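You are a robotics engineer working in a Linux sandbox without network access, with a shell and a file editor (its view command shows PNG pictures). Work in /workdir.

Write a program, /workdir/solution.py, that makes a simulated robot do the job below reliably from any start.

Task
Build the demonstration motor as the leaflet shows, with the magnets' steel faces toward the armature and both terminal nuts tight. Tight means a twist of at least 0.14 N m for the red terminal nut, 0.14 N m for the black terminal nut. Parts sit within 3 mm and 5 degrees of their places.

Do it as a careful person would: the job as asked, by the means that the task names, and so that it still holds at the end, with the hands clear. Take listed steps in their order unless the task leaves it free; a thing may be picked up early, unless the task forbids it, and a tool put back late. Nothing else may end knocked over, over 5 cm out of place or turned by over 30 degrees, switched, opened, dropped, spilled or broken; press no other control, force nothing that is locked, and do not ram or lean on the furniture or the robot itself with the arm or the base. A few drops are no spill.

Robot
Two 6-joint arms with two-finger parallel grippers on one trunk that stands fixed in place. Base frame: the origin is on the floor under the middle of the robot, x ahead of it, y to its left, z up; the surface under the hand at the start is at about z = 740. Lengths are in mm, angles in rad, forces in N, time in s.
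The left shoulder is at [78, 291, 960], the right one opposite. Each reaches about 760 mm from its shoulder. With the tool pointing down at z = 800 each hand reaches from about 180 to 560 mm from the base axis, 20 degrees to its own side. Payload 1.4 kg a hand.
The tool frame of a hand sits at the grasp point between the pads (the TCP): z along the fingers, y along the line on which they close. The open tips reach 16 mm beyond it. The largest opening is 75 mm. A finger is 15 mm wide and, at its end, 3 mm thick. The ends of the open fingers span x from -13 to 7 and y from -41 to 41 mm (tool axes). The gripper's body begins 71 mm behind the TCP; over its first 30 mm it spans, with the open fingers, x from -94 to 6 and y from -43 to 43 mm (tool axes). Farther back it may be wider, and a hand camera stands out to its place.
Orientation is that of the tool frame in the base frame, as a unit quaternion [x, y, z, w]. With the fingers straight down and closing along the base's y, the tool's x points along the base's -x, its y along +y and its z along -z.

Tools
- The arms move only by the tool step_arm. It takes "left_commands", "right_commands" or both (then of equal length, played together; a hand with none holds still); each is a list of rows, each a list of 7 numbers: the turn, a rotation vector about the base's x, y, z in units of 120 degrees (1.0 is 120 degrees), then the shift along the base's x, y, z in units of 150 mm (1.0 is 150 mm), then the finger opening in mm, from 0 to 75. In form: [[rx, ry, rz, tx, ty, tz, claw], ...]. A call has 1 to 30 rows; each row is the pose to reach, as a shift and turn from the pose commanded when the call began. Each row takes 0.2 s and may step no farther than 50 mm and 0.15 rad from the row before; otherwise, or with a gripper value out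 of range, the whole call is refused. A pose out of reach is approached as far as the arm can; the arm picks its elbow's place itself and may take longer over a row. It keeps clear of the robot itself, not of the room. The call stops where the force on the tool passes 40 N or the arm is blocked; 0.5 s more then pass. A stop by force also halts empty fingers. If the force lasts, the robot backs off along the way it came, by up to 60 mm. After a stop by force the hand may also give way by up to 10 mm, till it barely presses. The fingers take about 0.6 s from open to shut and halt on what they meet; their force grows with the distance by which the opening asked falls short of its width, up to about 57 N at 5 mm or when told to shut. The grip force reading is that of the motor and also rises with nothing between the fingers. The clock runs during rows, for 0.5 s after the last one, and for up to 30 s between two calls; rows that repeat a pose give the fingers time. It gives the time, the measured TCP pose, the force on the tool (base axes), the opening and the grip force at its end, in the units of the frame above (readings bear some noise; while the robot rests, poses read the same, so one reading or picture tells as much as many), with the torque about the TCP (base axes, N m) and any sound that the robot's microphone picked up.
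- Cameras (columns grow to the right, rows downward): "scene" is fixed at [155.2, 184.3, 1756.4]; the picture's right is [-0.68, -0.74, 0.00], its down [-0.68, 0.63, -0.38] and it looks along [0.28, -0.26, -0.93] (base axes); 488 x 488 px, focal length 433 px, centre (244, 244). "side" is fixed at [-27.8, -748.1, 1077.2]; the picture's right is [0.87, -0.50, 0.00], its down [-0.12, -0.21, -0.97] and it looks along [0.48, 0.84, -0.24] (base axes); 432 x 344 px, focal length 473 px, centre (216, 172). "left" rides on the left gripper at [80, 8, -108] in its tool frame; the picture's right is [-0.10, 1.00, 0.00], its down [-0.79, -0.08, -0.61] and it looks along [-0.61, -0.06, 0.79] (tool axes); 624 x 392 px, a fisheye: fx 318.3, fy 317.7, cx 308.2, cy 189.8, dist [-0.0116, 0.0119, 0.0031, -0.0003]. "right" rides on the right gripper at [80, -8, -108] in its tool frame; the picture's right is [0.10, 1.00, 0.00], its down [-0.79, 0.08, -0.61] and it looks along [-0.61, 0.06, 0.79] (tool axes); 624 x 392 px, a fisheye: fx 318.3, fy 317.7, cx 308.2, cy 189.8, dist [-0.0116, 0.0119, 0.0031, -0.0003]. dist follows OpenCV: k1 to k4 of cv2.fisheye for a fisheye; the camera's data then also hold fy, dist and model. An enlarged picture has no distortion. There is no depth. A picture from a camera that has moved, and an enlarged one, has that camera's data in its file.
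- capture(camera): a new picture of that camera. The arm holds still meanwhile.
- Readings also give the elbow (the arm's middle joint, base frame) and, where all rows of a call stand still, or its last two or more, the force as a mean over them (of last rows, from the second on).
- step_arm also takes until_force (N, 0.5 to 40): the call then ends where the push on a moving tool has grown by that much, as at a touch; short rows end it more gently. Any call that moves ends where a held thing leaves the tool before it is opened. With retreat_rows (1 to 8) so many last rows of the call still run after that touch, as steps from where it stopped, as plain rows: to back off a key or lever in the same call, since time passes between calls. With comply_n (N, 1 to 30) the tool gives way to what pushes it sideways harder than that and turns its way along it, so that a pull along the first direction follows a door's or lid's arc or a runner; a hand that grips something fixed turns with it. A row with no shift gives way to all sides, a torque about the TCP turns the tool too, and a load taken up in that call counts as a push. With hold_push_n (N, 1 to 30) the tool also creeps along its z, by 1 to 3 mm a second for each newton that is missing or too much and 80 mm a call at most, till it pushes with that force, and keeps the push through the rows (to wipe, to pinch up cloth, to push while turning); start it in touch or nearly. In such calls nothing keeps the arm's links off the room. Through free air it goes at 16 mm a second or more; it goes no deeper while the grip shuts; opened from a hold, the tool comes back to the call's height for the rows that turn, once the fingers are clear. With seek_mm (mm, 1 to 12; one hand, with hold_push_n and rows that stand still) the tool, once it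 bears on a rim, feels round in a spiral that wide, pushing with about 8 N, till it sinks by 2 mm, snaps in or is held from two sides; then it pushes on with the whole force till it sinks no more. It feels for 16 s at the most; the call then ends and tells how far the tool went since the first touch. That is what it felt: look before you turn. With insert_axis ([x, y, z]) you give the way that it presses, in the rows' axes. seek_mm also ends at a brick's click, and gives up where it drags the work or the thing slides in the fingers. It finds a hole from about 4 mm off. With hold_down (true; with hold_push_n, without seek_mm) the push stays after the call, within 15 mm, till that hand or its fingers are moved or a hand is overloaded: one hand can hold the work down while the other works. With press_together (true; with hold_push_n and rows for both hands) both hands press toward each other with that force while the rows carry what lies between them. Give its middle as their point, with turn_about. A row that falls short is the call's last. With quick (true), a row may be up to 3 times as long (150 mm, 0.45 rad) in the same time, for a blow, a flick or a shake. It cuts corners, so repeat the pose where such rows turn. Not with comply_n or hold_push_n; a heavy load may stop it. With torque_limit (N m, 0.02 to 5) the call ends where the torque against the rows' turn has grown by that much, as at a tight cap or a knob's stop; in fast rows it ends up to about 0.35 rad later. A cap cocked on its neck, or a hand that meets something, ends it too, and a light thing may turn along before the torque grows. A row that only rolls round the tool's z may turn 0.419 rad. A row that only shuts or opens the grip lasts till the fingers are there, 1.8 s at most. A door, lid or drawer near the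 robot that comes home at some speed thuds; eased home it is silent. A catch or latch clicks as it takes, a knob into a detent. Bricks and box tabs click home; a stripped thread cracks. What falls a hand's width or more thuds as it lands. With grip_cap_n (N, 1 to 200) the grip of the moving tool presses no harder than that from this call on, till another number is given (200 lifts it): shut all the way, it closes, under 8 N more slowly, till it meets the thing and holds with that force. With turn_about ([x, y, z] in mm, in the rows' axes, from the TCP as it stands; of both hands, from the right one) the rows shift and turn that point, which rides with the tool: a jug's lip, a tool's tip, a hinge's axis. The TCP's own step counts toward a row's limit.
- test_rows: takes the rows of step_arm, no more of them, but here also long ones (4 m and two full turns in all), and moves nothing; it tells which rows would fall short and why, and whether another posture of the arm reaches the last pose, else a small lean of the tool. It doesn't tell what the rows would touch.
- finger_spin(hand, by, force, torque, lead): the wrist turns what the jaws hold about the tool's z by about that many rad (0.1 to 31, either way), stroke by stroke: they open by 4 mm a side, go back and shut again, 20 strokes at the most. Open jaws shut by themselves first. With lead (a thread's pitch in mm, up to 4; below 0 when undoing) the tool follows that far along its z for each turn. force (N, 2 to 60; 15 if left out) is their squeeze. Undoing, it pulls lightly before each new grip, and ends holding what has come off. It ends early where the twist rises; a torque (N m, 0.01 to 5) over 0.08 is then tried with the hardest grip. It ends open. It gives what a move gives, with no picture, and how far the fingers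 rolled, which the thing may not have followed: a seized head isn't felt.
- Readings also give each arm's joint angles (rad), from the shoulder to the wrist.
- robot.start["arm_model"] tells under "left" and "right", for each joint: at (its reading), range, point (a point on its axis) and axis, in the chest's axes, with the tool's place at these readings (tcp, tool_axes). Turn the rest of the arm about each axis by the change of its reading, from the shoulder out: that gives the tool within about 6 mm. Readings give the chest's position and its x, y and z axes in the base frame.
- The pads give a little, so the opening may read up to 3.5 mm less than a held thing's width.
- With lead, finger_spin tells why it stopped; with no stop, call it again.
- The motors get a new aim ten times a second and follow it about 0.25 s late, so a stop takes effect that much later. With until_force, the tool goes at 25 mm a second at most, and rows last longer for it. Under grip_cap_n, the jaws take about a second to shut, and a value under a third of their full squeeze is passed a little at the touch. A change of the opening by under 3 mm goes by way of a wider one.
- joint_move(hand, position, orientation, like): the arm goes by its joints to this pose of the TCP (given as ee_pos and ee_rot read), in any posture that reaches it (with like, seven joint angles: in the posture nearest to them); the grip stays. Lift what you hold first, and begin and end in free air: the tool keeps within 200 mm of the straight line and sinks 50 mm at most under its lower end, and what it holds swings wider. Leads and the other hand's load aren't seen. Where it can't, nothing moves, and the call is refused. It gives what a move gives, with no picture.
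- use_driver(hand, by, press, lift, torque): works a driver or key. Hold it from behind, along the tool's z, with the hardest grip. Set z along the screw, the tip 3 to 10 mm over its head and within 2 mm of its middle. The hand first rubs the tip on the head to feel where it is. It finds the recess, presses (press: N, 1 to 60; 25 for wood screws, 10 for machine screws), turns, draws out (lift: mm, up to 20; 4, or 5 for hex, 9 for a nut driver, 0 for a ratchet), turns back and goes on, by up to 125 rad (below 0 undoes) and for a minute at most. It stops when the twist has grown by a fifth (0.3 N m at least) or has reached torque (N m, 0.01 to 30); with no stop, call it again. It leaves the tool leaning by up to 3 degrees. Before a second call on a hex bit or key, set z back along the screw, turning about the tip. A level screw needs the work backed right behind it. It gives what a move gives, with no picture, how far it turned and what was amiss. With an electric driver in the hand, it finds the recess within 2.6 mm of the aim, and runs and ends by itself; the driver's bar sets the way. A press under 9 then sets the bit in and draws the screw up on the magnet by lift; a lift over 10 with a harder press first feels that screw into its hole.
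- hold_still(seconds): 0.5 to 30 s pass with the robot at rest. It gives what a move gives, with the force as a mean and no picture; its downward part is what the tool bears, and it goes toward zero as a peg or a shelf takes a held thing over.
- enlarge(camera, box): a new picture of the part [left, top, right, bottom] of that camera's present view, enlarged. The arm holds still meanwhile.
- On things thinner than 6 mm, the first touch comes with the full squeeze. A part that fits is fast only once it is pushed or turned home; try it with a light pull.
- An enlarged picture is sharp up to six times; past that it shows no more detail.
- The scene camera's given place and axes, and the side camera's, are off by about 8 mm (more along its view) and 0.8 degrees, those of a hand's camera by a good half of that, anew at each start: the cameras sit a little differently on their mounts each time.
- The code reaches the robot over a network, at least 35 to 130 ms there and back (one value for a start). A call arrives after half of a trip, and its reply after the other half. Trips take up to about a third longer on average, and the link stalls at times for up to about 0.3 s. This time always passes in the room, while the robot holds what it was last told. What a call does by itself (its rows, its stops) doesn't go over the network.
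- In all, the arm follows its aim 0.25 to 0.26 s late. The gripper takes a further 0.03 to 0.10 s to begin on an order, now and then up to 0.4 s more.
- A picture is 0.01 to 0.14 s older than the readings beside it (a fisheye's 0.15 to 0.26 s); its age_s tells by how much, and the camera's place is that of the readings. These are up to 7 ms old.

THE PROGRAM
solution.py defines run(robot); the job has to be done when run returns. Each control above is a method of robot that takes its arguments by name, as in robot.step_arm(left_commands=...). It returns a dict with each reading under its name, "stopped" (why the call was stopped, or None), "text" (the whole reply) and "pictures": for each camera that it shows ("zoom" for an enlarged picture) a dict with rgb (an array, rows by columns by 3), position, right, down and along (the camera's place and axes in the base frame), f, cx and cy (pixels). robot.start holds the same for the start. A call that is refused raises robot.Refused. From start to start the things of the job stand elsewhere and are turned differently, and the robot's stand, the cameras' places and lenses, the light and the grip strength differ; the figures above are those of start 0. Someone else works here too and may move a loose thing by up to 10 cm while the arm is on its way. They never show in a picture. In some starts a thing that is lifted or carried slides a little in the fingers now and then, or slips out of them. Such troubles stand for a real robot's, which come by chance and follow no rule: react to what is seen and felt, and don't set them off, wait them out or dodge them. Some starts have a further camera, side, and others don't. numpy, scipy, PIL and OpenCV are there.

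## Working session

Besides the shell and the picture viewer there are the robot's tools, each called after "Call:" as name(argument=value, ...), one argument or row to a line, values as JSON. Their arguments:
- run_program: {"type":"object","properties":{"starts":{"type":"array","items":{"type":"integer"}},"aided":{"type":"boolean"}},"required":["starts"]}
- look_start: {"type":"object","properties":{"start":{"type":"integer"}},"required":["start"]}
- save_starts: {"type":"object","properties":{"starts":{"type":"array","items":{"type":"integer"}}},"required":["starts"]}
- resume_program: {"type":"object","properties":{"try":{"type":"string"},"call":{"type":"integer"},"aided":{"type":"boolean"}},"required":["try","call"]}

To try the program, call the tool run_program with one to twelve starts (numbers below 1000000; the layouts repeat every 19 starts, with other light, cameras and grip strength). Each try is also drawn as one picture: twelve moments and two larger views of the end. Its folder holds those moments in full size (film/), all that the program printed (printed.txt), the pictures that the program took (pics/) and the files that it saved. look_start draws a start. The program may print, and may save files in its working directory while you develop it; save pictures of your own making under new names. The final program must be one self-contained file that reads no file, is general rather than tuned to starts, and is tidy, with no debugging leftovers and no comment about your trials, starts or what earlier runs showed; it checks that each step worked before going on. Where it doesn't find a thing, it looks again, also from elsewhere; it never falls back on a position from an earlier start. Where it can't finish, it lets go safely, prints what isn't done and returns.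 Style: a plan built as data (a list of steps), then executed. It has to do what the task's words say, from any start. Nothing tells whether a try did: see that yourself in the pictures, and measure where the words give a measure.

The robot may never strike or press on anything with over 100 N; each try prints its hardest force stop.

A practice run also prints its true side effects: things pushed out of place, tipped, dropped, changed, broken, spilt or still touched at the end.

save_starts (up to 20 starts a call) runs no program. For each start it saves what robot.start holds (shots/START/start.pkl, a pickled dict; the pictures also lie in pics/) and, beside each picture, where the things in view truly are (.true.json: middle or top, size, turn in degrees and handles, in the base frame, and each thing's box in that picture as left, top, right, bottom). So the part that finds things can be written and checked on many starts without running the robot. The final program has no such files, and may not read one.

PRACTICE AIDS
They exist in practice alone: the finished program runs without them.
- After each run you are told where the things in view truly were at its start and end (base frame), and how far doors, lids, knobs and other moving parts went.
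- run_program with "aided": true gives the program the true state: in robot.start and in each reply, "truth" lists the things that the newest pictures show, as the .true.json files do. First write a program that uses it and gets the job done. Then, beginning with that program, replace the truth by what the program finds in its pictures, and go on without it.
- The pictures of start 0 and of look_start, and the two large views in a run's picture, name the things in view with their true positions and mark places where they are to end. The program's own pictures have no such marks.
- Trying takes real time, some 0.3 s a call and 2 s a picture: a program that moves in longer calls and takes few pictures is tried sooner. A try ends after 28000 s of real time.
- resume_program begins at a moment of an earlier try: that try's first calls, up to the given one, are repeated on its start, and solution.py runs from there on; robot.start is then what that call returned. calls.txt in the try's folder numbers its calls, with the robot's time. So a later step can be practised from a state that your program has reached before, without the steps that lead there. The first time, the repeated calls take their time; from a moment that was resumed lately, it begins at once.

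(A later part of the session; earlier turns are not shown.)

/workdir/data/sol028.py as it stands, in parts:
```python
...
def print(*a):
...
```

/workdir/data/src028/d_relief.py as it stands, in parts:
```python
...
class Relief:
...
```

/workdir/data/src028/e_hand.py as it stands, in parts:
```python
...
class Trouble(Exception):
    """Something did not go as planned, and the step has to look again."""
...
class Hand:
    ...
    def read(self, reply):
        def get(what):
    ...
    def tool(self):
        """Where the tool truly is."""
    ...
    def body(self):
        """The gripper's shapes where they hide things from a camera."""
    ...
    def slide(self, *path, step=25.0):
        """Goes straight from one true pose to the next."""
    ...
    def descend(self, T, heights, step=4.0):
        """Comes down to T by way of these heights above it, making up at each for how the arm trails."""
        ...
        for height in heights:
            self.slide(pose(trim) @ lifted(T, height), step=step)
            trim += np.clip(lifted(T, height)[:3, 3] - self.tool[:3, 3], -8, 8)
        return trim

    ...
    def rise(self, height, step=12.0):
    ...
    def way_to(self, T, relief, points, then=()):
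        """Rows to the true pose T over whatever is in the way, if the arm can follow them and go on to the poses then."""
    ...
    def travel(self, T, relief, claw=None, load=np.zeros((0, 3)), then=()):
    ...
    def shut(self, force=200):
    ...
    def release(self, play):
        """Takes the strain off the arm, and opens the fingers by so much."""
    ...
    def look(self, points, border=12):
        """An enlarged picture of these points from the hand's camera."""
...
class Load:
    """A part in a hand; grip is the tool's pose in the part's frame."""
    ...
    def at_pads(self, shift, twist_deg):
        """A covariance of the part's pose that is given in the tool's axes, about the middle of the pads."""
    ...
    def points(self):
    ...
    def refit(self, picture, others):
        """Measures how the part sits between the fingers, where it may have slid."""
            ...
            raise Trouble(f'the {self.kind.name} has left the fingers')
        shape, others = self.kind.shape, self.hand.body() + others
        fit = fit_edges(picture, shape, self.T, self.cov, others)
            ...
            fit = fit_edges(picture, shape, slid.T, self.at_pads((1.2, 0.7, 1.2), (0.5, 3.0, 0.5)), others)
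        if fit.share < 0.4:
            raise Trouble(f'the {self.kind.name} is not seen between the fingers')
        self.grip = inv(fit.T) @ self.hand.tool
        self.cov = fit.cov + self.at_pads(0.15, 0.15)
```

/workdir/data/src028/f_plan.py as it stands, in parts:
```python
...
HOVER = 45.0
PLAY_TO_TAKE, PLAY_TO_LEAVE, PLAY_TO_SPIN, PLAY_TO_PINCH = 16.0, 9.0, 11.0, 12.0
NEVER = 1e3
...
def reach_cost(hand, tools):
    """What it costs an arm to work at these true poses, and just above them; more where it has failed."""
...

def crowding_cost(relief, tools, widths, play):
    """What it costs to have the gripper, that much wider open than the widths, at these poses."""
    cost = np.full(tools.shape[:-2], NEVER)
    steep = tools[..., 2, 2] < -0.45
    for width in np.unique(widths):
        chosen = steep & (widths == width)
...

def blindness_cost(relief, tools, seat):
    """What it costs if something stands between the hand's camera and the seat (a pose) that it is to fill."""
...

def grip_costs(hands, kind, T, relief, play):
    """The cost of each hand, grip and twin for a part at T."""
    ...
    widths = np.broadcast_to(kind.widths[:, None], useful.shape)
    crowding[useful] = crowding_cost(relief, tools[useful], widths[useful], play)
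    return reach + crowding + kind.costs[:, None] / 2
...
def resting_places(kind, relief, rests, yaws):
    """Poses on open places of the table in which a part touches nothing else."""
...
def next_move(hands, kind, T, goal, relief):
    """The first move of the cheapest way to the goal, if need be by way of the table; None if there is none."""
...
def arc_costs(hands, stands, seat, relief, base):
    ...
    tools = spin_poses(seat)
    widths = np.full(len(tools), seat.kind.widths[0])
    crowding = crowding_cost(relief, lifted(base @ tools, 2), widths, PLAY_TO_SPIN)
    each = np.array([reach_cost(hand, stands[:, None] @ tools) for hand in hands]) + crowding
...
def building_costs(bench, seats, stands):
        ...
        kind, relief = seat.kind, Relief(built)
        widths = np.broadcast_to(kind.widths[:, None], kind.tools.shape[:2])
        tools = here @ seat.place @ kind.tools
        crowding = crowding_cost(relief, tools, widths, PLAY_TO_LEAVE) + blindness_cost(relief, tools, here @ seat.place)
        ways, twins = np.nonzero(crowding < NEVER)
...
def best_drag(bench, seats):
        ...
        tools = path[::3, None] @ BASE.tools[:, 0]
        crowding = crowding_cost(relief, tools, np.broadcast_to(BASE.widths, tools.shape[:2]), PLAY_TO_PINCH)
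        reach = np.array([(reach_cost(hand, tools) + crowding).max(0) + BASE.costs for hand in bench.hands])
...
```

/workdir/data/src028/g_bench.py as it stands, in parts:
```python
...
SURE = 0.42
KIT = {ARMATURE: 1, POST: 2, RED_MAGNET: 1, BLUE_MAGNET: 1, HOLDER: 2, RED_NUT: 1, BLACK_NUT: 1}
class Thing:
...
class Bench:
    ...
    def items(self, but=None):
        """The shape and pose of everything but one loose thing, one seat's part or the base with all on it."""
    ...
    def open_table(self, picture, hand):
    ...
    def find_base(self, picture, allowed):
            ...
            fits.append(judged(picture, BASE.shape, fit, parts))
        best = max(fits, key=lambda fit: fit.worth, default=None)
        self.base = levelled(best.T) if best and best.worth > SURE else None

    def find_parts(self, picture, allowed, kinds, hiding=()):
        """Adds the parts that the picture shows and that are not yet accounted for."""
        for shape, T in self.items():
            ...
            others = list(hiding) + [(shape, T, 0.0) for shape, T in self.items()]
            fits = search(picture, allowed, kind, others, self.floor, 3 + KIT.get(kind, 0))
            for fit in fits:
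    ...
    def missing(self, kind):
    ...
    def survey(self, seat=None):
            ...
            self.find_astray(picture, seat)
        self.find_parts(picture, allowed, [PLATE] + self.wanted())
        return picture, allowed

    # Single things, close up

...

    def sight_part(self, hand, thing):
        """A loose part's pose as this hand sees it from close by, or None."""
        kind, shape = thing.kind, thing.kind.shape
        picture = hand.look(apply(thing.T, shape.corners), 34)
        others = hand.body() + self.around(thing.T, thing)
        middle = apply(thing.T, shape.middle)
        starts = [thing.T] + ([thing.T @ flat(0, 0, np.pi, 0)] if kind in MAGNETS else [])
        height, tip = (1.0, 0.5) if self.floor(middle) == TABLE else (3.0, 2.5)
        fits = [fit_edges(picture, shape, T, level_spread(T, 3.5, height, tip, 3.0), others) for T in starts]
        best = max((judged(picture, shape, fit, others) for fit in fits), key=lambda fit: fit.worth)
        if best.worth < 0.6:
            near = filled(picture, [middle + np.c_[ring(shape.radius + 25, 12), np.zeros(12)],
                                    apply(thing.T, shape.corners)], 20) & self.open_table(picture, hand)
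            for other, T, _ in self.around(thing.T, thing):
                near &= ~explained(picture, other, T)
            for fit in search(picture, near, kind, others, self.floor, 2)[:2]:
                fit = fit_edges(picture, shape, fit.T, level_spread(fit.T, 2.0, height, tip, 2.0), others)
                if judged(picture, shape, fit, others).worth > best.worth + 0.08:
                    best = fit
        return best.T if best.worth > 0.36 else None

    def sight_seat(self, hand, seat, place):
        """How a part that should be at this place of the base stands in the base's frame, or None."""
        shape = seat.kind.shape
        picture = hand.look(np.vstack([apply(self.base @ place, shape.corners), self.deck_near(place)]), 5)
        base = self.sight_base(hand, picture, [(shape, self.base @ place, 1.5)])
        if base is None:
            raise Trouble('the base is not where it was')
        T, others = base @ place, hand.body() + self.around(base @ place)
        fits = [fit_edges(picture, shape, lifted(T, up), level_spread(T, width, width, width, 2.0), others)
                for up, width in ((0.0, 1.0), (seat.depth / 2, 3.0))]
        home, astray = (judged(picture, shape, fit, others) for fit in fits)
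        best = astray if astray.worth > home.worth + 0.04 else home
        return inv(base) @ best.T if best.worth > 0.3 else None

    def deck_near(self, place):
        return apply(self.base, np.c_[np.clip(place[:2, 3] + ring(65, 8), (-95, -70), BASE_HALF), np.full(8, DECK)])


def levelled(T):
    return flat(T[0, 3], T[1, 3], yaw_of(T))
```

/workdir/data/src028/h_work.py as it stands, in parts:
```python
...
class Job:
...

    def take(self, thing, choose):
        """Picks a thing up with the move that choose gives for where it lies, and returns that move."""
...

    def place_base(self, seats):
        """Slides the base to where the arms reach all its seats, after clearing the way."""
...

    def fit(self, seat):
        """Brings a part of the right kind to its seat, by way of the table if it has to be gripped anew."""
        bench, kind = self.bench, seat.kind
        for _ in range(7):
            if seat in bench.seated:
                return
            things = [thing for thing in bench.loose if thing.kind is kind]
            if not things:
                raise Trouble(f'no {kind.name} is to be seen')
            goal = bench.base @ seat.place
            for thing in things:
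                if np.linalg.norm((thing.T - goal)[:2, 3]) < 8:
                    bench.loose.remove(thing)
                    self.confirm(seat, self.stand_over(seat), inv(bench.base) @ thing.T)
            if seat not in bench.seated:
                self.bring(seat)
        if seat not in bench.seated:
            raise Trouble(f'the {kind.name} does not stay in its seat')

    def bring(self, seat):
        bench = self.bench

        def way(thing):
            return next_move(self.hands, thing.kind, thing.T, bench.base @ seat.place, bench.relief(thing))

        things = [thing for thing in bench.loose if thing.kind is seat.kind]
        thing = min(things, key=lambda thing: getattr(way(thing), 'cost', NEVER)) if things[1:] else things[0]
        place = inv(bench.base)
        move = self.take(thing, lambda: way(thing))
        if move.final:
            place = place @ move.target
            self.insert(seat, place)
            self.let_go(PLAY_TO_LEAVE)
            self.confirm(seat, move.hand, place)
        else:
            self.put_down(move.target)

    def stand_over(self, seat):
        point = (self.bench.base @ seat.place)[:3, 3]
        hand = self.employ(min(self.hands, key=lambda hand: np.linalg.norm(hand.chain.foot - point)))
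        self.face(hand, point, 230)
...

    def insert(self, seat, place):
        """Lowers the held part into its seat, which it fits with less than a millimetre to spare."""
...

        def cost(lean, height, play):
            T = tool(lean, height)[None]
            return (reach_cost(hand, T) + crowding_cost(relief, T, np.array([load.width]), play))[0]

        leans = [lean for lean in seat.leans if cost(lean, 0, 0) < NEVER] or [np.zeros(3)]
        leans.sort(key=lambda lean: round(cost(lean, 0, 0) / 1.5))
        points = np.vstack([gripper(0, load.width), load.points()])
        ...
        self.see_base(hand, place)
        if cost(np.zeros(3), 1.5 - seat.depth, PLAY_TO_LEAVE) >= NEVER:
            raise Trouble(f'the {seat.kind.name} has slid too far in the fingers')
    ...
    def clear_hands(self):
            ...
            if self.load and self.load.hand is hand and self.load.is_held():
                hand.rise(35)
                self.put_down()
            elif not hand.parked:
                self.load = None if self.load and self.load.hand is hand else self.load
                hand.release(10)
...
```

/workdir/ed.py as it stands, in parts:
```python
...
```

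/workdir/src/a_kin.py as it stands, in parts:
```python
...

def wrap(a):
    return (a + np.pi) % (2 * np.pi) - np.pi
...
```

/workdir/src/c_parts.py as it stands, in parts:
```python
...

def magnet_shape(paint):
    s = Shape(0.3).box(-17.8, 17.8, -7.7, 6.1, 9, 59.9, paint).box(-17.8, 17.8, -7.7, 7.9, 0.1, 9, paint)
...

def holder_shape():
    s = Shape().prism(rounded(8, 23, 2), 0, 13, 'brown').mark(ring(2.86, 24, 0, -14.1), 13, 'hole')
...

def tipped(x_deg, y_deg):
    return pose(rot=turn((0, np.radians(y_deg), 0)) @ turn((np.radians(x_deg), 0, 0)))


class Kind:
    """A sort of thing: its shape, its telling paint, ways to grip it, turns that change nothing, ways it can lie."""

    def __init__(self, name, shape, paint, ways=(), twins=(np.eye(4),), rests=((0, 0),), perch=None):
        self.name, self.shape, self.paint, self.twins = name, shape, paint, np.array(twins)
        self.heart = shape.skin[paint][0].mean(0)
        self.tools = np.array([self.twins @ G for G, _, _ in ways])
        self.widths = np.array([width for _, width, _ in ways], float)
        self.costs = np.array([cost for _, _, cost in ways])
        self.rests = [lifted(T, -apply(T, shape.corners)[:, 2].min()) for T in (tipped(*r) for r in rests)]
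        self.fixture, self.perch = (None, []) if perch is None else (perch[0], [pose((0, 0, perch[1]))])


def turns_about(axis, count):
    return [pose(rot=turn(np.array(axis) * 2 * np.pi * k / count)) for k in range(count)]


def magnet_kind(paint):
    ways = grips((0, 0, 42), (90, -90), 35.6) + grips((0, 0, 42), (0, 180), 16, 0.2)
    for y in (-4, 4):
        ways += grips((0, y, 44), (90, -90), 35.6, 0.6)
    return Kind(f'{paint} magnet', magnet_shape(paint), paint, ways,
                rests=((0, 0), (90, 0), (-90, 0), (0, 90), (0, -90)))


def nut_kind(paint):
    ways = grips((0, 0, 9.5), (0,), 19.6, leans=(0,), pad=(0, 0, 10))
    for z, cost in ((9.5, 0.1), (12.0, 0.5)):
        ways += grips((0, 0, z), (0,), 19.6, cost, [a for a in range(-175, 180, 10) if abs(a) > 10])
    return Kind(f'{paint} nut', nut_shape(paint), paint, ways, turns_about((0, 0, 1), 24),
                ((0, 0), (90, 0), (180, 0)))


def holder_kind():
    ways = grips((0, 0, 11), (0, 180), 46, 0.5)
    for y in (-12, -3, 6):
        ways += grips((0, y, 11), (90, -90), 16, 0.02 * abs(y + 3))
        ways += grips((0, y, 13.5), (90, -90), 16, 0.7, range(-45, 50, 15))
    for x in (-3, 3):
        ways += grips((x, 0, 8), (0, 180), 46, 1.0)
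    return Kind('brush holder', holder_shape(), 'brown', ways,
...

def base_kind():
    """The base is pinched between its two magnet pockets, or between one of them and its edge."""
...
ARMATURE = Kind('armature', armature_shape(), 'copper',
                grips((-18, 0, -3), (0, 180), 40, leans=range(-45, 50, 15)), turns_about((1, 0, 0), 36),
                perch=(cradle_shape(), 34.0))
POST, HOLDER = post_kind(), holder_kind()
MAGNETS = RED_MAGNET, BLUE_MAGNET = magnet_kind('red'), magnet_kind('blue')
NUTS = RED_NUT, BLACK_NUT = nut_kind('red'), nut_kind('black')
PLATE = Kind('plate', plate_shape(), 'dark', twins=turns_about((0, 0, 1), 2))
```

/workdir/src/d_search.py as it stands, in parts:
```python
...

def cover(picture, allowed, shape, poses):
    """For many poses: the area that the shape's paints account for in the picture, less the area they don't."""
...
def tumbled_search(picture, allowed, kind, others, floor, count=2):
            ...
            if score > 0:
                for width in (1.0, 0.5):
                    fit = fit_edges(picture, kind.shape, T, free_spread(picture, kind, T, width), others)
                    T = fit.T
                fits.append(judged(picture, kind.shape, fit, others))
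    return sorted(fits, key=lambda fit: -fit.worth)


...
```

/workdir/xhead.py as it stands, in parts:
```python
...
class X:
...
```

View /workdir/pics/m.png

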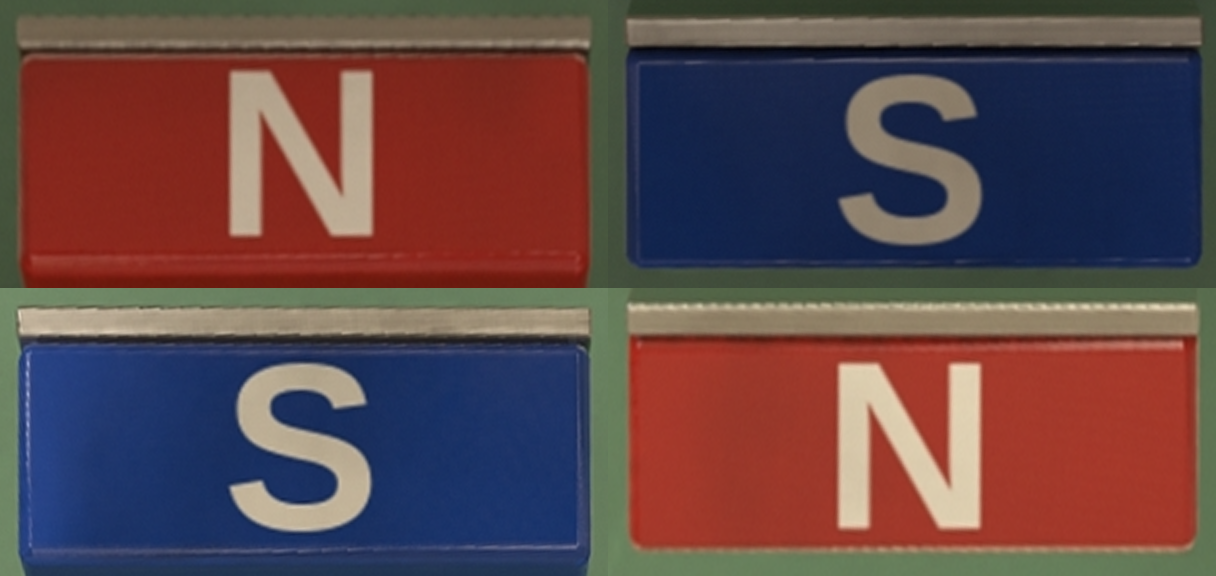

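```bash
cd /workdir; python3 - <<'E'
from ed import *
between('c_parts.py','def magnet_shape','def holder_shape','''# Half the outline of the letter on top of each magnet; the other half is this one turned about.
LETTERS = {'red': [(-4.3, 5.1), (-4.3, -5.1), (-2.5, -5.1), (-2.45, 2.55), (1.8, -5.1)],
           'blue': [(-2.3, 5), (-3.9, 3.5), (-3.8, 1), (-2.4, -0.2), (1.4, -1.3), (2.2, -2.6), (1.3, -3.5),
                    (-0.7, -3.6), (-2.6, -2.3), (-4.2, -2.6), (-3.1, -4.5), (-1, -5.2)]}


def magnet_shape(paint):
    s = Shape(0.3).box(-17.8, 17.8, -7.7, 6.1, 9, 59.9, paint).box(-17.8, 17.8, -7.7, 7.9, 0.1, 9, paint)
    s.mark(np.vstack([LETTERS[paint], np.negative(LETTERS[paint])]) - [0.15, 0.9], 60)
    return s.box(-17.9, 17.9, 6.1, 8, 9, 59.9, 'steel').finish()


''')
between('c_parts.py','class Kind:','def base_kind','''class Kind:
    """A sort of thing: its shape, its telling paint, ways to grip it, turns that change nothing and ways it can lie.

    flips are the axes about which half a turn changes it but little; perch is its fixture, and its height there."""

    def __init__(self, name, shape, paint, ways=(), twins=(np.eye(4),), rests=((0, 0),), flips='', perch=None):
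        self.name, self.shape, self.paint, self.twins = name, shape, paint, np.array(twins)
        self.heart = shape.skin[paint][0].mean(0)
        self.tools = np.array([self.twins @ G for G, _, _ in ways])
        self.widths = np.array([width for _, width, _ in ways], float)
        self.costs = np.array([cost for _, _, cost in ways])
        self.rests = [lifted(T, -apply(T, shape.corners)[:, 2].min()) for T in (tipped(*r) for r in rests)]
        self.flips = [pose(shape.middle) @ turns_about(axis, 2)[1] @ pose(-shape.middle) for axis in flips]
        self.fixture, self.perch = (None, []) if perch is None else (perch[0], [pose((0, 0, perch[1]))])


def turns_about(axis, count):
    return [pose(rot=turn(np.eye(3)['xyz'.index(axis)] * 2 * np.pi * k / count)) for k in range(count)]


def lengthwise(length, offsets, cost):
    """Grips from one end of a part to the other, for when it lies beside something."""
    aside = pose((0, 0, length / 2)) @ tipped(90, 0)
    return [(aside @ G, width, cost) for x, z in offsets for G, width, _ in grips((x, 0, z), (0, 180), length)]


def magnet_kind(paint):
    ways = grips((0, 0, 42), (90, -90), 35.6) + grips((0, 0, 42), (0, 180), 16, 0.2)
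    for y in (-4, 4):
        ways += grips((0, y, 44), (90, -90), 35.6, 0.6) + grips((0, y, 16), (90, -90), 35.6, 2.0)
    ways += grips((0, 0, 16), (0, 180), 16, 2.0) + lengthwise(60, [(0, 0)], 3.0)
    return Kind(f'{paint} magnet', magnet_shape(paint), paint, ways,
                rests=((0, 0), (90, 0), (-90, 0), (0, 90), (0, -90), (180, 0)), flips='xyz')


def nut_kind(paint):
    ways = grips((0, 0, 9.5), (0,), 19.6, leans=(0,), pad=(0, 0, 10))
    for z, cost in ((9.5, 0.1), (12.0, 0.5), (5.0, 1.5)):
        ways += grips((0, 0, z), (0,), 19.6, cost, [a for a in range(-175, 180, 10) if abs(a) > 10])
    return Kind(f'{paint} nut', nut_shape(paint), paint, ways, turns_about('z', 24), ((0, 0), (90, 0), (180, 0)), 'x')


def holder_kind():
    ways = grips((0, 0, 11), (0, 180), 46, 0.5)
    for y in (-12, -3, 6):
        ways += grips((0, y, 11), (90, -90), 16, 0.02 * abs(y + 3))
        ways += grips((0, y, 13.5), (90, -90), 16, 0.7, range(-45, 50, 15))
    aside = pose((0, -6, 6.5)) @ tipped(90, 0)
    ways += [(aside @ G, width, 3.0) for G, width, _ in grips((0, 0, 0), (0, 180), 13)]
    for x in (-3, 3):
        ways += grips((x, 0, 8), (0, 180), 46, 1.0) + [(pose((x, 0, 0)) @ G, w, c) for G, w, c in ways[-48:] if w == 13]
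    return Kind('brush holder', holder_shape(), 'brown', ways,
                rests=((0, 0), (0, 90), (0, -90), (-90, 0), (-214.6, 0)))


def post_kind():
    ways = grips((0, 0, 33), (90,), 7.9) + grips((0, 0, 33), (0,), 26, 0.3)
    for x in (-6.5, -4, 4, 6.5):
        ways += grips((x, 0, 33), (0,), 26, 0.25 * abs(x))
    ways += grips((0, 0, 17), (90,), 7.9, 2.0) + lengthwise(54, [(0, 0), (-4, 0), (4, 0)], 3.0)
    return Kind('post', post_shape(), 'brass', ways, turns_about('z', 2), ((0, 0), (0, 90), (90, 0)), 'x',
                (rack_shape(), 4.0))


''')
sub('c_parts.py',"turns_about((1, 0, 0), 36),\n                perch","turns_about('x', 36),\n                perch")
sub('c_parts.py',"twins=turns_about((0, 0, 1), 2))","twins=turns_about('z', 2))")
E
grep -n "def grips" -A5 src/c_parts.py
```

```text
123:def grips(point, yaws, width, cost=0.0, leans=range(-180, 180, 15), pad=(-1, 0, 10)):
124-    """Tool poses, in a part's frame, that put a point of the pads on a point of the part."""
125-    rots = [tool_rot(np.radians(yaw), np.radians(lean)) for yaw in yaws for lean in leans]
126-    return [(pose(point - rot @ pad, rot), width, cost) for rot in rots]
127-
128-
```

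```bash
cd /workdir; python3 - <<'E'
from ed import *
between('c_parts.py','def grips(','class Kind','''def tipped(x_deg, y_deg):
    return pose(rot=turn((0, np.radians(y_deg), 0)) @ turn((np.radians(x_deg), 0, 0)))


ACROSS = {'x': turn((0, 0, np.pi / 2)), 'y': np.eye(3), 'z': turn((np.pi / 2, 0, 0))}


def grips(point, across, width, cost=0.0, leans=range(-180, 180, 15), yaws=(0, np.pi), pad=(-1, 0, 10)):
    """Tool poses, in a part's frame, that close across one of its axes with a point of the pads on a point of it."""
    rots = [ACROSS[across] @ tool_rot(yaw, np.radians(lean)) for yaw in yaws for lean in leans]
    return [(pose(point - rot @ pad, rot), width, cost) for rot in rots]


''')
between('c_parts.py','def lengthwise','POST, HOLDER =','''def magnet_kind(paint):
    ways = grips((0, 0, 42), 'x', 35.6) + grips((0, 0, 42), 'y', 16, 0.2)
    for y in (-4, 4):
        ways += grips((0, y, 44), 'x', 35.6, 0.6) + grips((0, y, 16), 'x', 35.6, 2.0)
    ways += grips((0, 0, 16), 'y', 16, 2.0) + grips((0, 0, 30), 'z', 59.8, 3.0)
    return Kind(f'{paint} magnet', magnet_shape(paint), paint, ways,
                rests=((0, 0), (90, 0), (-90, 0), (0, 90), (0, -90), (180, 0)), flips='xyz')


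def nut_kind(paint):
    ways = grips((0, 0, 9.5), 'y', 19.6, leans=(0,), yaws=(0,), pad=(0, 0, 10))
    for z, cost in ((9.5, 0.1), (12.0, 0.5), (5.0, 1.5)):
        ways += grips((0, 0, z), 'y', 19.6, cost, [a for a in range(-175, 180, 10) if abs(a) > 10], (0,))
    return Kind(f'{paint} nut', nut_shape(paint), paint, ways, turns_about('z', 24), ((0, 0), (90, 0), (180, 0)), 'x')


def holder_kind():
    ways = grips((0, 0, 11), 'y', 46, 0.5)
    for y in (-12, -3, 6):
        ways += grips((0, y, 11), 'x', 16, 0.02 * abs(y + 3)) + grips((0, y, 13.5), 'x', 16, 0.7, range(-45, 50, 15))
    for x in (-3, 3):
        ways += grips((x, 0, 8), 'y', 46, 1.0) + grips((x, -6, 6.5), 'z', 13, 3.0)
    return Kind('brush holder', holder_shape(), 'brown', ways,
                rests=((0, 0), (0, 90), (0, -90), (-90, 0), (-214.6, 0)))


def post_kind():
    ways = grips((0, 0, 33), 'x', 7.9, yaws=(0,)) + grips((0, 0, 17), 'x', 7.9, 2.0, yaws=(0,))
    for x in (0, -4, 4, -6.5, 6.5):
        ways += grips((x, 0, 33), 'y', 26, 0.3 + 0.18 * abs(x), yaws=(0,))
    for x in (0, -4, 4):
        ways += grips((x, 0, 27), 'z', 54, 3.0)
    return Kind('post', post_shape(), 'brass', ways, turns_about('z', 2), ((0, 0), (0, 90), (90, 0)), 'x',
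                (rack_shape(), 4.0))


def base_kind():
    """The base is pinched between its two magnet pockets, or between one of them and its edge."""
    ways = []
    for x, y, width, cost in ((-18, 0, 47.2, 0.0), (-22, 55.2, 29.6, 0.4), (-22, -55.2, 29.6, 0.4)):
        ways += grips((x, y, DECK + 0.5), 'y', width, cost, range(-15, 35, 15))
    return Kind('base', base_shape(), 'wood', ways)


BASE = base_kind()
ARMATURE = Kind('armature', armature_shape(), 'copper', grips((-18, 0, -3), 'y', 40, leans=range(-45, 50, 15)),
                turns_about('x', 36), perch=(cradle_shape(), 34.0))
''')
sub('d_search.py','''                for width in (1.0, 0.5):
                    fit = fit_edges(picture, kind.shape, T, free_spread(picture, kind, T, width), others)
                    T = fit.T
                fits.append(judged(picture, kind.shape, fit, others))
    return sorted(fits, key=lambda fit: -fit.worth)
''','''                fits.append(free_fit(picture, kind, T, others))
    rng = np.random.default_rng(0)
    for k in range(24 * bool(fits)):
        T = sorted(fits, key=lambda fit: -fit.worth)[min(k % 2, len(fits) - 1)].T
        T = T @ kind.flips[k // 4 % len(kind.flips)] if kind.flips and k % 4 == 2 else T @ nudge(
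            np.linalg.cholesky(free_spread(picture, kind, T)) @ rng.normal(size=6) * [1, 1, 1, 2.5, 2.5, 2.5])
        fits.append(free_fit(picture, kind, T, others))
    return sorted(fits, key=lambda fit: -fit.worth)
''')
sub('d_search.py','''def cover(''','''def free_fit(picture, kind, T, others):
    for width in (1.3, 0.5):
        fit = fit_edges(picture, kind.shape, T, free_spread(picture, kind, T, width), others)
        T = fit.T
    return judged(picture, kind.shape, fit, others)


def cover(''')
sub('d_search.py','''        T = T @ kind.flips[k // 4 % len(kind.flips)] if kind.flips and k % 4 == 2 else T @ nudge(
            np.linalg.cholesky(free_spread(picture, kind, T)) @ rng.normal(size=6) * [1, 1, 1, 2.5, 2.5, 2.5])
''','''        if kind.flips and k % 4 == 2:
            T = T @ kind.flips[k // 4 % len(kind.flips)]
        else:
            T = jolted(T, kind.heart, rng.normal(size=(1, 6)) * [1, 1, 1, 0.25, 0.25, 0.25])[0]
''')
E
python3 r7.py | awk '{printf "%s%s", $0, (NR%2?"   ||  ":"\n")}'
```

```text
43 post ref 0.64 got 0.65 ang 0 [-0.  0.  0.] 3.0s   ||  43 armature ref 0.57 got 0.59 ang 4 [ 0. -0. -0.] 4.4s
43 red magnet ref 0.80 got 0.78 ang 0 [-0. -0.  0.] 3.8s   ||  43 brush holder ref 0.78 got 0.44 ang 47 [-1.  1. -5.] 3.3s
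43 black nut ref 0.70 got 0.72 ang 4 [ 0. -1. -1.] 2.3s   ||  44 post ref 0.78 got 0.79 ang 1 [-1.  0.  2.] 3.1s
44 post ref 0.79 got 0.79 ang 1 [-0. -0. -1.] 3.0s   ||  44 blue magnet ref 0.78 got 0.78 ang 0 [-0.  0.  0.] 3.6s
44 red magnet ref 0.82 got 0.83 ang 0 [-0.  0.  0.] 4.1s   ||  44 brush holder ref 0.80 got 0.80 ang 0 [ 0. -0.  0.] 4.1s
44 brush holder ref 0.73 got 0.73 ang 0 [ 0. -0.  0.] 4.0s   ||  44 black nut ref 0.71 got 0.69 ang 7 [-0.  0.  1.] 2.2s
45 post ref 0.73 got 0.74 ang 0 [-0.  0.  1.] 2.9s   ||  45 armature ref 0.54 got 0.57 ang 3 [ 0.  0. -0.] 4.3s
45 red magnet ref 0.77 got 0.83 ang 1 [-0. -0.  0.] 3.7s   ||  45 brush holder ref 0.81 got 0.81 ang 0 [-0.  0.  0.] 3.8s
45 brush holder ref 0.80 got 0.80 ang 0 [-0.  0.  0.] 4.0s   ||  45 red nut ref 0.74 got 0.69 ang 5 [0. 1. 2.] 2.3s
46 post ref 0.70 got 0.69 ang 0 [-0.  0.  1.] 2.8s   ||  46 blue magnet ref 0.83 got 0.82 ang 1 [-0. -0. -0.] 3.5s
46 brush holder ref 0.76 got 0.77 ang 1 [0. 0. 0.] 3.2s   ||  46 brush holder ref 0.75 got 0.73 ang 0 [ 0. -0.  1.] 4.2s
46 red nut ref 0.77 got 0.78 ang 7 [ 1. -0. -0.] 2.2s   ||  47 post ref 0.67 got 0.71 ang 1 [-1.  0.  1.] 3.0s
48 post ref 0.66 got 0.67 ang 0 [-0.  0.  0.] 3.0s   ||  48 blue magnet ref 0.80 got 0.83 ang 0 [ 0. -0.  0.] 3.6s
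48 red magnet ref 0.67 got 0.87 ang 176 [  6. -81. -63.] 3.3s   ||  48 brush holder ref 0.78 got 0.79 ang 1 [-0.  0. -0.] 3.6s
48 brush holder ref 0.83 got 0.83 ang 0 [0. 0. 1.] 3.9s   ||  48 red nut ref 0.72 got 0.77 ang 5 [ 1.  1. -1.] 2.1s
```

```bash
cd /workdir; python3 - <<'E'
from ed import *
sub('d_search.py','''def free_fit(picture, kind, T, others):
    for width''','''def free_fit(picture, kind, T, others):
    """A judged fit of a thing that may lean any way, though not reach into the table."""
    for width''')
sub('d_search.py','''        T = fit.T
    return judged(picture, kind.shape, fit, others)
''','''        T = fit.T
    fit = judged(picture, kind.shape, fit, others)
    fit.worth -= 0.02 * max(0.0, TABLE - 3 - apply(T, kind.shape.corners)[:, 2].min())
    return fit
''')
sub('d_search.py','''def cover(''','''def best_of(fits):
    return max(fits, key=lambda fit: fit.worth, default=Fit(None, None))


def cover(''')
sub('g_bench.py','''        best = max(fits, key=lambda fit: fit.worth, default=None)
        self.base = levelled(best.T) if best and best.worth > SURE else None''','''        self.base = levelled(best_of(fits).T) if best_of(fits).worth > SURE else None''')
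sub('g_bench.py','''    def find_parts(self, picture, allowed, kinds, hiding=()):
        """Adds the parts that the picture shows and that are not yet accounted for."""''','''    def find_parts(self, picture, allowed, kinds, hiding=(), finder=search):
        """Adds the parts that the picture shows and that are not yet accounted for."""''')
sub('g_bench.py','fits = search(picture, allowed, kind, others, self.floor, 3 + KIT.get(kind, 0))','fits = finder(picture, allowed, kind, others, self.floor, 3 + KIT.get(kind, 0))')
sub('g_bench.py','''        self.find_parts(picture, allowed, [PLATE] + self.wanted())
''','''        self.find_parts(picture, allowed, [PLATE] + self.wanted())
        if seat and self.missing(seat.kind):
            self.find_parts(picture, allowed, [seat.kind], finder=tumbled_search)
''')
between('g_bench.py','    def sight_part','    def deck_near','''    def sight_part(self, hand, thing):
        """A loose part's pose as this hand sees it from close by, or None."""
        kind, shape = thing.kind, thing.kind.shape
        picture = hand.look(apply(thing.T, shape.corners), 34)
        others = hand.body() + self.around(thing.T, thing)

        def close_fit(T):
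            return judged(picture, shape, fit_edges(picture, shape, T, level_spread(T, 3.5, 1.2, 0.5, 3.0), others), others)

        best = best_of(close_fit(thing.T @ flip) for flip in [np.eye(4)] + kind.flips)
        rivals = [free_fit(picture, kind, best.T, others)]
        if max(best.worth, rivals[0].worth) < 0.6 or rivals[0].worth > best.worth + 0.07:
            around = apply(thing.T, shape.middle) + np.c_[ring(shape.radius + 25, 12), np.zeros(12)]
            near = filled(picture, [around, apply(thing.T, shape.corners)], 20) & self.open_table(picture, hand)
            for other, T, _ in self.around(thing.T, thing):
                near &= ~explained(picture, other, T)
            found = best_of(close_fit(fit.T) for fit in search(picture, near, kind, others, self.floor, 2)[:3])
            best = found if found.worth > best.worth + 0.03 else best
            rivals += tumbled_search(picture, near, kind, others, self.floor, 1) if best.worth < 0.66 else []
        best = best_of(rivals) if best_of(rivals).worth > best.worth + 0.07 else best
        return best.T if best.worth > 0.38 else None

    def sight_seat(self, hand, seat):
        """How the part at a seat stands in the base's frame, or None if none is there."""
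        kind, shape = seat.kind, seat.kind.shape
        place = self.seated.get(seat, seat.place)
        picture = hand.look(np.vstack([apply(self.base @ place, shape.corners), self.deck_near(place)]), 5)
        base = self.sight_base(hand, picture, [(shape, self.base @ place, 1.5)])
        if base is None:
            raise Trouble('the base is not where it was')
        T, others = base @ place, hand.body() + self.around(base @ place, seat)

        def fitted(start, shift, tip):
            return judged(picture, shape, fit_edges(picture, shape, start, spread(shift, tip), others), others)

        home = fitted(T, 0.6, 0.9)
        astray = best_of([fitted(lifted(T, share * seat.depth), 2.0, 3.0) for share in (0.0, 0.5, 1.0)]
                         + [fitted(T @ flip, 0.6, 0.9) for flip in kind.flips])
        best = astray if astray.worth > home.worth + 0.08 else home
        return inv(base) @ best.T if best.worth > 0.33 else None

''')
between('e_hand.py','        shape, others = self.kind.shape, self.hand.body() + others','        if fit.share < 0.4','''        shape, others, tool = self.kind.shape, self.hand.body() + others, self.hand.tool
        down = tool[:3, :3] @ unit(-tool[2, :3] * [1, 0, 1])

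        def fitted(T, cov):
            return fit_edges(picture, shape, T, cov, others)

        fit = fitted(self.T, self.cov)
        slid = max((fitted(pose(way * down) @ self.T, self.at_pads((3.0, 0.7, 3.0), (0.5, 6.0, 0.5)))
                    for way in ((0, -6, 6, 12, 18, 24) if fit.share < 0.72 else (0, 5))), key=lambda fit: fit.share)
        if slid.share > fit.share + 0.14:
            self.grip = inv(slid.T) @ tool
            fit = fitted(slid.T, self.at_pads((1.2, 0.7, 1.2), (0.5, 3.0, 0.5)))
''')
sub('e_hand.py','self.grip = inv(fit.T) @ self.hand.tool','self.grip = inv(fit.T) @ tool')
E
cat > r9.py <<'E'
exec(open('/workdir/ft.py').read())
K={k.name:k for k in (ARMATURE,POST,HOLDER,*MAGNETS,*NUTS)}
seen=set();n=0;big=0
for e in entries('028'):
    if e['who']!='refit' or e['file'] in seen or ('45' in e['run'] and 45<e['v']<350): continue
    seen.add(e['file']);p=pic(e);k=K[e['sh']]
    class H: tool=e['others'][0][1];claw=0;opening=10;body=lambda:[]
    L=Load(H,k,inv(e['start'])@H.tool);L.cov=e['cov'];g=L.grip
    try: L.refit(p,e['others'])
    except Trouble as t: print(e['run'],e['v'],t);continue
    d=gap(g,L.grip)*DEG;n+=1
    if np.abs(d).max()>2.5: print(e['run'][-2:],e['v'],e['sh'],d.round(1),round(e['share'],2),round(fit_edges(p,k.shape,L.T,spread(.2,.2),e['others']).share,2))
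print(n)
E
python3 r9.py
```

```text
44 13 post [ -6.   -0.5 -18.    0.6   5.1  -0.5] 0.51 0.77
44 15 post [ -6.    0.3 -18.2   0.6   4.7  -0.5] 0.51 0.8
44 17 post [ -5.    0.3 -19.8   0.3   3.5  -0.3] 0.57 0.8
44 19 post [ -3.9   0.2 -21.7  -0.    2.7  -0. ] 0.55 0.79
44 21 post [ -4.4   0.1 -20.5   0.1   2.7  -0. ] 0.6 0.79
44 23 post [ -3.9   0.2 -21.6   0.2   2.   -0.1] 0.57 0.77
44 25 post [ -3.9   0.3 -21.5   0.3   1.1  -0.2] 0.6 0.79
44 27 post [ -4.4   0.2 -20.7   0.3   2.4  -0. ] 0.57 0.79
44 29 post [ -2.3   0.3 -22.3   0.5  -3.   -0.1] 0.61 0.78
44 31 post [ -1.9   0.3 -22.7   0.5  -3.3  -0.1] 0.59 0.74
44 33 post [ -5.    0.1 -19.5   0.2   2.3  -0.1] 0.61 0.8
44 35 post [ -4.5   0.1 -20.5   0.1   2.2   0.1] 0.57 0.79
44 37 post [ -3.7   0.1 -21.8   0.2   1.1   0. ] 0.61 0.81
44 39 post [ -4.4   0.2 -20.6   0.1   1.6   0. ] 0.63 0.86
139
```

```bash
cd /workdir; python3 - <<'E'
from ed import *
sub('f_plan.py','PLAY_TO_TAKE, PLAY_TO_LEAVE, PLAY_TO_SPIN, PLAY_TO_PINCH = 16.0, 9.0, 11.0, 12.0','LEAST_PLAY, AMPLE_PLAY, PLAY_TO_SPIN, PLAY_TO_PINCH = 9.0, 16.0, 11.0, 12.0')
sub('f_plan.py','def crowding_cost(relief, tools, widths, play):','def crowding_cost(relief, tools, widths, play=LEAST_PLAY):')
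sub('f_plan.py','''    steep = tools[..., 2, 2] < -0.45
''','''    widths, steep = np.broadcast_to(widths, cost.shape), tools[..., 2, 2] < -0.45
''')
sub('f_plan.py','for width in np.unique(widths):','for width in np.unique(widths[steep]):')
sub('f_plan.py','def grip_costs(hands, kind, T, relief, play):','def grip_costs(hands, kind, T, relief):')
sub('f_plan.py','widths[useful], play)','widths[useful])')
import re
for f in ('f_plan.py','h_work.py'):
    s=open('src/'+f).read()
    s=re.sub(r'(grip_costs\([^\n]*?), PLAY_TO_(TAKE|LEAVE)\)',r'\1)',s)
    open('src/'+f,'w').write(s)
sub('f_plan.py','''        widths = np.broadcast_to(kind.widths[:, None], kind.tools.shape[:2])
        tools = here @ seat.place @ kind.tools
        crowding = crowding_cost(relief, tools, widths, PLAY_TO_LEAVE) + ''','''        tools = here @ seat.place @ kind.tools
        crowding = crowding_cost(relief, tools, kind.widths[:, None]) + ''')
sub('f_plan.py','np.broadcast_to(BASE.widths, tools.shape[:2]), PLAY_TO_PINCH)','BASE.widths, PLAY_TO_PINCH)')
sub('f_plan.py','''    widths = np.full(len(tools), seat.kind.widths[0])
    crowding = crowding_cost(relief, lifted(base @ tools, 2), widths, PLAY_TO_SPIN)''','''    crowding = crowding_cost(relief, lifted(base @ tools, 2), seat.kind.widths[0], PLAY_TO_SPIN)''')
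sub('f_plan.py','''def blindness_cost''','''def play_at(relief, tool, width):
    """How much wider than a part the fingers may open at this pose."""
    return AMPLE_PLAY if crowding_cost(relief, tool[None], width, AMPLE_PLAY + 3)[0] < NEVER else LEAST_PLAY


def blindness_cost''')
sub('a_kin.py','''def wrap(a)''','''def backed(tool, distance):
    """A tool pose drawn back from a grip: upward, as far as that is along the pads."""
    return pose(distance * unit(UP - tool[2, 1] * tool[:3, 1])) @ tool


def wrap(a)''')
sub('e_hand.py','''            self.slide(pose(trim) @ lifted(T, height), step=step)
            trim += np.clip(lifted(T, height)[:3, 3] - self.tool[:3, 3], -8, 8)''','''            self.slide(pose(trim) @ backed(T, height), step=step)
            trim += np.clip(backed(T, height)[:3, 3] - self.tool[:3, 3], -8, 8)''')
between('h_work.py','    def take(','    def place_base','''    def see_part(self, hand, thing):
        """Looks at a loose part from close by, and tells whether it lies as was thought."""
        bench, expected = self.bench, thing.T
        thing.T = bench.sight_part(hand, thing)
        if thing.T is None:
            bench.loose.remove(thing)
            bench.phantoms.append(Thing(thing.kind, expected))
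            raise Trouble(f'the {thing.kind.name} is not where it was')
        change = gap(expected, thing.T)
        return np.linalg.norm(change[:3]) < 9 and np.linalg.norm(change[3:]) < 0.15

    def take(self, thing, choose):
        """Picks a thing up with the move that choose gives for where it lies, and returns that move."""
        bench, kind = self.bench, thing.kind
        for _ in range(10):
            move = choose()
            if move is None:
                if self.see_part(self.stand_over(thing.T), thing) and choose() is None:
                    self.push_free(thing)
                continue
            hand, tool = self.employ(move.hand), thing.T @ move.grip
            claw = move.width + play_at(bench.relief(thing), tool, move.width)
            with suppress(OutOfReach):
                if move.target is not None:
                    end = move.target @ move.grip
                    hand.way_to(lifted(end, HOVER), bench.relief(), gripper(0, move.width), [end])
                hand.travel(backed(tool, HOVER), bench.relief(), claw, then=[tool])
                if self.see_part(hand, thing):
                    break
        else:
            raise Trouble(f'no grip reaches the {kind.name}')
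        hand.descend(thing.T @ move.grip, (22, 9, 0))
        hand.shut()
        if not move.width - 4 < hand.opening < move.width + 2.5:
            hand.failures.append(tool)
            raise Trouble(f'the fingers did not close on the {kind.name} as they should')
        slack = gap(thing.T @ move.grip, hand.tool) * (1, 0, 1, 0, 1, 0)
        self.load = Load(hand, kind, move.grip @ nudge(slack))
        bench.loose.remove(thing)
        hand.slide(lifted(hand.tool, 20), lifted(hand.tool, 35), step=10)
        self.see_load()
        return move

    def push_free(self, thing):
        """Pushes a part that no grip reaches into the open, with the tips of the shut fingers."""
        push = best_push(self.hands, thing, self.bench.relief(thing))
        if push is None:
            raise Trouble(f'the {thing.kind.name} is out of reach')
        hand, start, end = push
        self.employ(hand).travel(lifted(start, HOVER), self.bench.relief(), 0.0, then=[start, end])
        trim = hand.descend(start, (22, 9, 0))
        hand.slide(pose(trim) @ end, step=5)
        hand.slide(lifted(hand.tool, HOVER), step=12)
        hand.failures.append(start)
        raise Trouble(f'the {thing.kind.name} had to be pushed free')

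    def see_load(self):
        load = self.load
        load.refit(load.hand.look(apply(load.T, load.kind.shape.corners), 40), self.bench.around(load.T))

    def let_go(self):
        load, self.load = self.load, None
        load.hand.release(play_at(self.bench.relief(), lifted(load.hand.tool, 3), load.width))
        load.hand.slide(backed(load.hand.tool, HOVER), step=12)

    def put_down(self, target=None, keep_free=()):
        """Stands the held part on the table: at the target, or else at the easiest open place."""
        bench, load = self.bench, self.load
        hand, kind, relief = load.hand, load.kind, Relief(self.bench.items() + list(keep_free), self.bench.ground)
        if target is None:
            places = resting_places(kind, relief, kind.rests, np.radians(np.arange(0, 360, 20)))
            cost = reach_cost(hand, places @ load.grip) + crowding_cost(relief, lifted(places @ load.grip, 2), load.width)
            target = places[(cost + 3 * (places[:, 2, 2] < 0.9) + np.abs(places[:, 1, 3]) / 300).argmin()]
        hand.travel(lifted(target @ load.grip, 22), bench.relief(), load=load.points(), then=[target @ load.grip])
        self.see_load()
        hand.descend(target @ load.grip, (14, 6, -1.5))
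        self.let_go()
        bench.loose.append(Thing(kind, target))

''')
between('h_work.py','    def fit(','    def insert','''    def fit(self, seat):
        """Brings a part of the right kind to its seat, by way of the table if it has to be gripped anew."""
        bench, kind = self.bench, seat.kind
        for _ in range(6):
            for thing in [thing for thing in bench.loose if thing.kind is kind and seat not in bench.seated]:
                if np.linalg.norm((thing.T - bench.base @ seat.place)[:2, 3]) < 8:
                    bench.loose.remove(thing)
                    self.confirm(seat, self.stand_over(thing.T))
            if seat in bench.seated:
                return
            self.bring(seat)
        if seat not in bench.seated:
            raise Trouble(f'the {kind.name} does not stay in its seat')

    def bring(self, seat):
        bench = self.bench

        def way(thing):
            return next_move(self.hands, thing.kind, thing.T, bench.base @ seat.place, bench.relief(thing))

        things = [thing for thing in bench.loose if thing.kind is seat.kind]
        if not things:
            raise Trouble(f'no {seat.kind.name} is to be seen')
        thing = min(things, key=lambda thing: getattr(way(thing), 'cost', NEVER)) if things[1:] else things[0]
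        move = self.take(thing, lambda: way(thing))
        if move.final:
            self.insert(seat, inv(bench.base) @ move.target)
            self.let_go()
            self.confirm(seat, move.hand)
        else:
            self.put_down(move.target)

    def stand_over(self, T):
        """Brings the camera of the nearer hand, or else of the other, before a place; gives that hand."""
        for hand in sorted(self.hands, key=lambda hand: np.linalg.norm(hand.chain.foot - T[:3, 3])):
            with suppress(OutOfReach):
                if self.face(self.employ(hand), T[:3, 3], 230):
                    return hand
        raise Trouble('no hand gets near enough to look')

    def confirm(self, seat, hand):
        """Looks whether the part is home; if it is not, it counts as loose."""
        bench = self.bench
        T = bench.sight_seat(hand, seat)
        place = bench.seated.pop(seat, seat.place)
        if T is None:
            raise Trouble(f'the {seat.kind.name} is not in its seat')
        if seat.holds(T):
            bench.seated[seat] = place
        else:
            bench.loose.append(Thing(seat.kind, bench.base @ T))

    def inspect(self, seats):
        """Looks whether these parts are all still home, and puts back any that is not."""
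        hand = self.stand_over(self.bench.base)
        for seat in seats:
            if seat in self.bench.seated:
                self.confirm(seat, hand)
            if seat not in self.bench.seated:
                self.fit(seat)
                hand = self.stand_over(self.bench.base)

''')
sub('h_work.py','''        def cost(lean, height, play):
            T = tool(lean, height)[None]
            return (reach_cost(hand, T) + crowding_cost(relief, T, np.array([load.width]), play))[0]
''','''        def cost(lean, height=0.0, play=0.0):
            T = tool(lean, height)[None]
            return (reach_cost(hand, T) + crowding_cost(relief, T, load.width, play))[0]
''')
sub('h_work.py','if cost(lean, 0, 0) < NEVER]','if cost(lean) < NEVER]')
sub('h_work.py','round(cost(lean, 0, 0) / 1.5)','round(cost(lean) / 1.5)')
sub('h_work.py','1.5 - seat.depth, PLAY_TO_LEAVE)','1.5 - seat.depth, LEAST_PLAY)')
sub('h_work.py','''                hand.rise(35)
                self.put_down()''','''                hand.rise(35)
                with suppress(Trouble):
                    self.see_load()
                self.put_down()''')
E
grep -n "PLAY_TO_TAKE\|PLAY_TO_LEAVE" src/*.py dbg.py t6.py
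```

```text
(no output)
```

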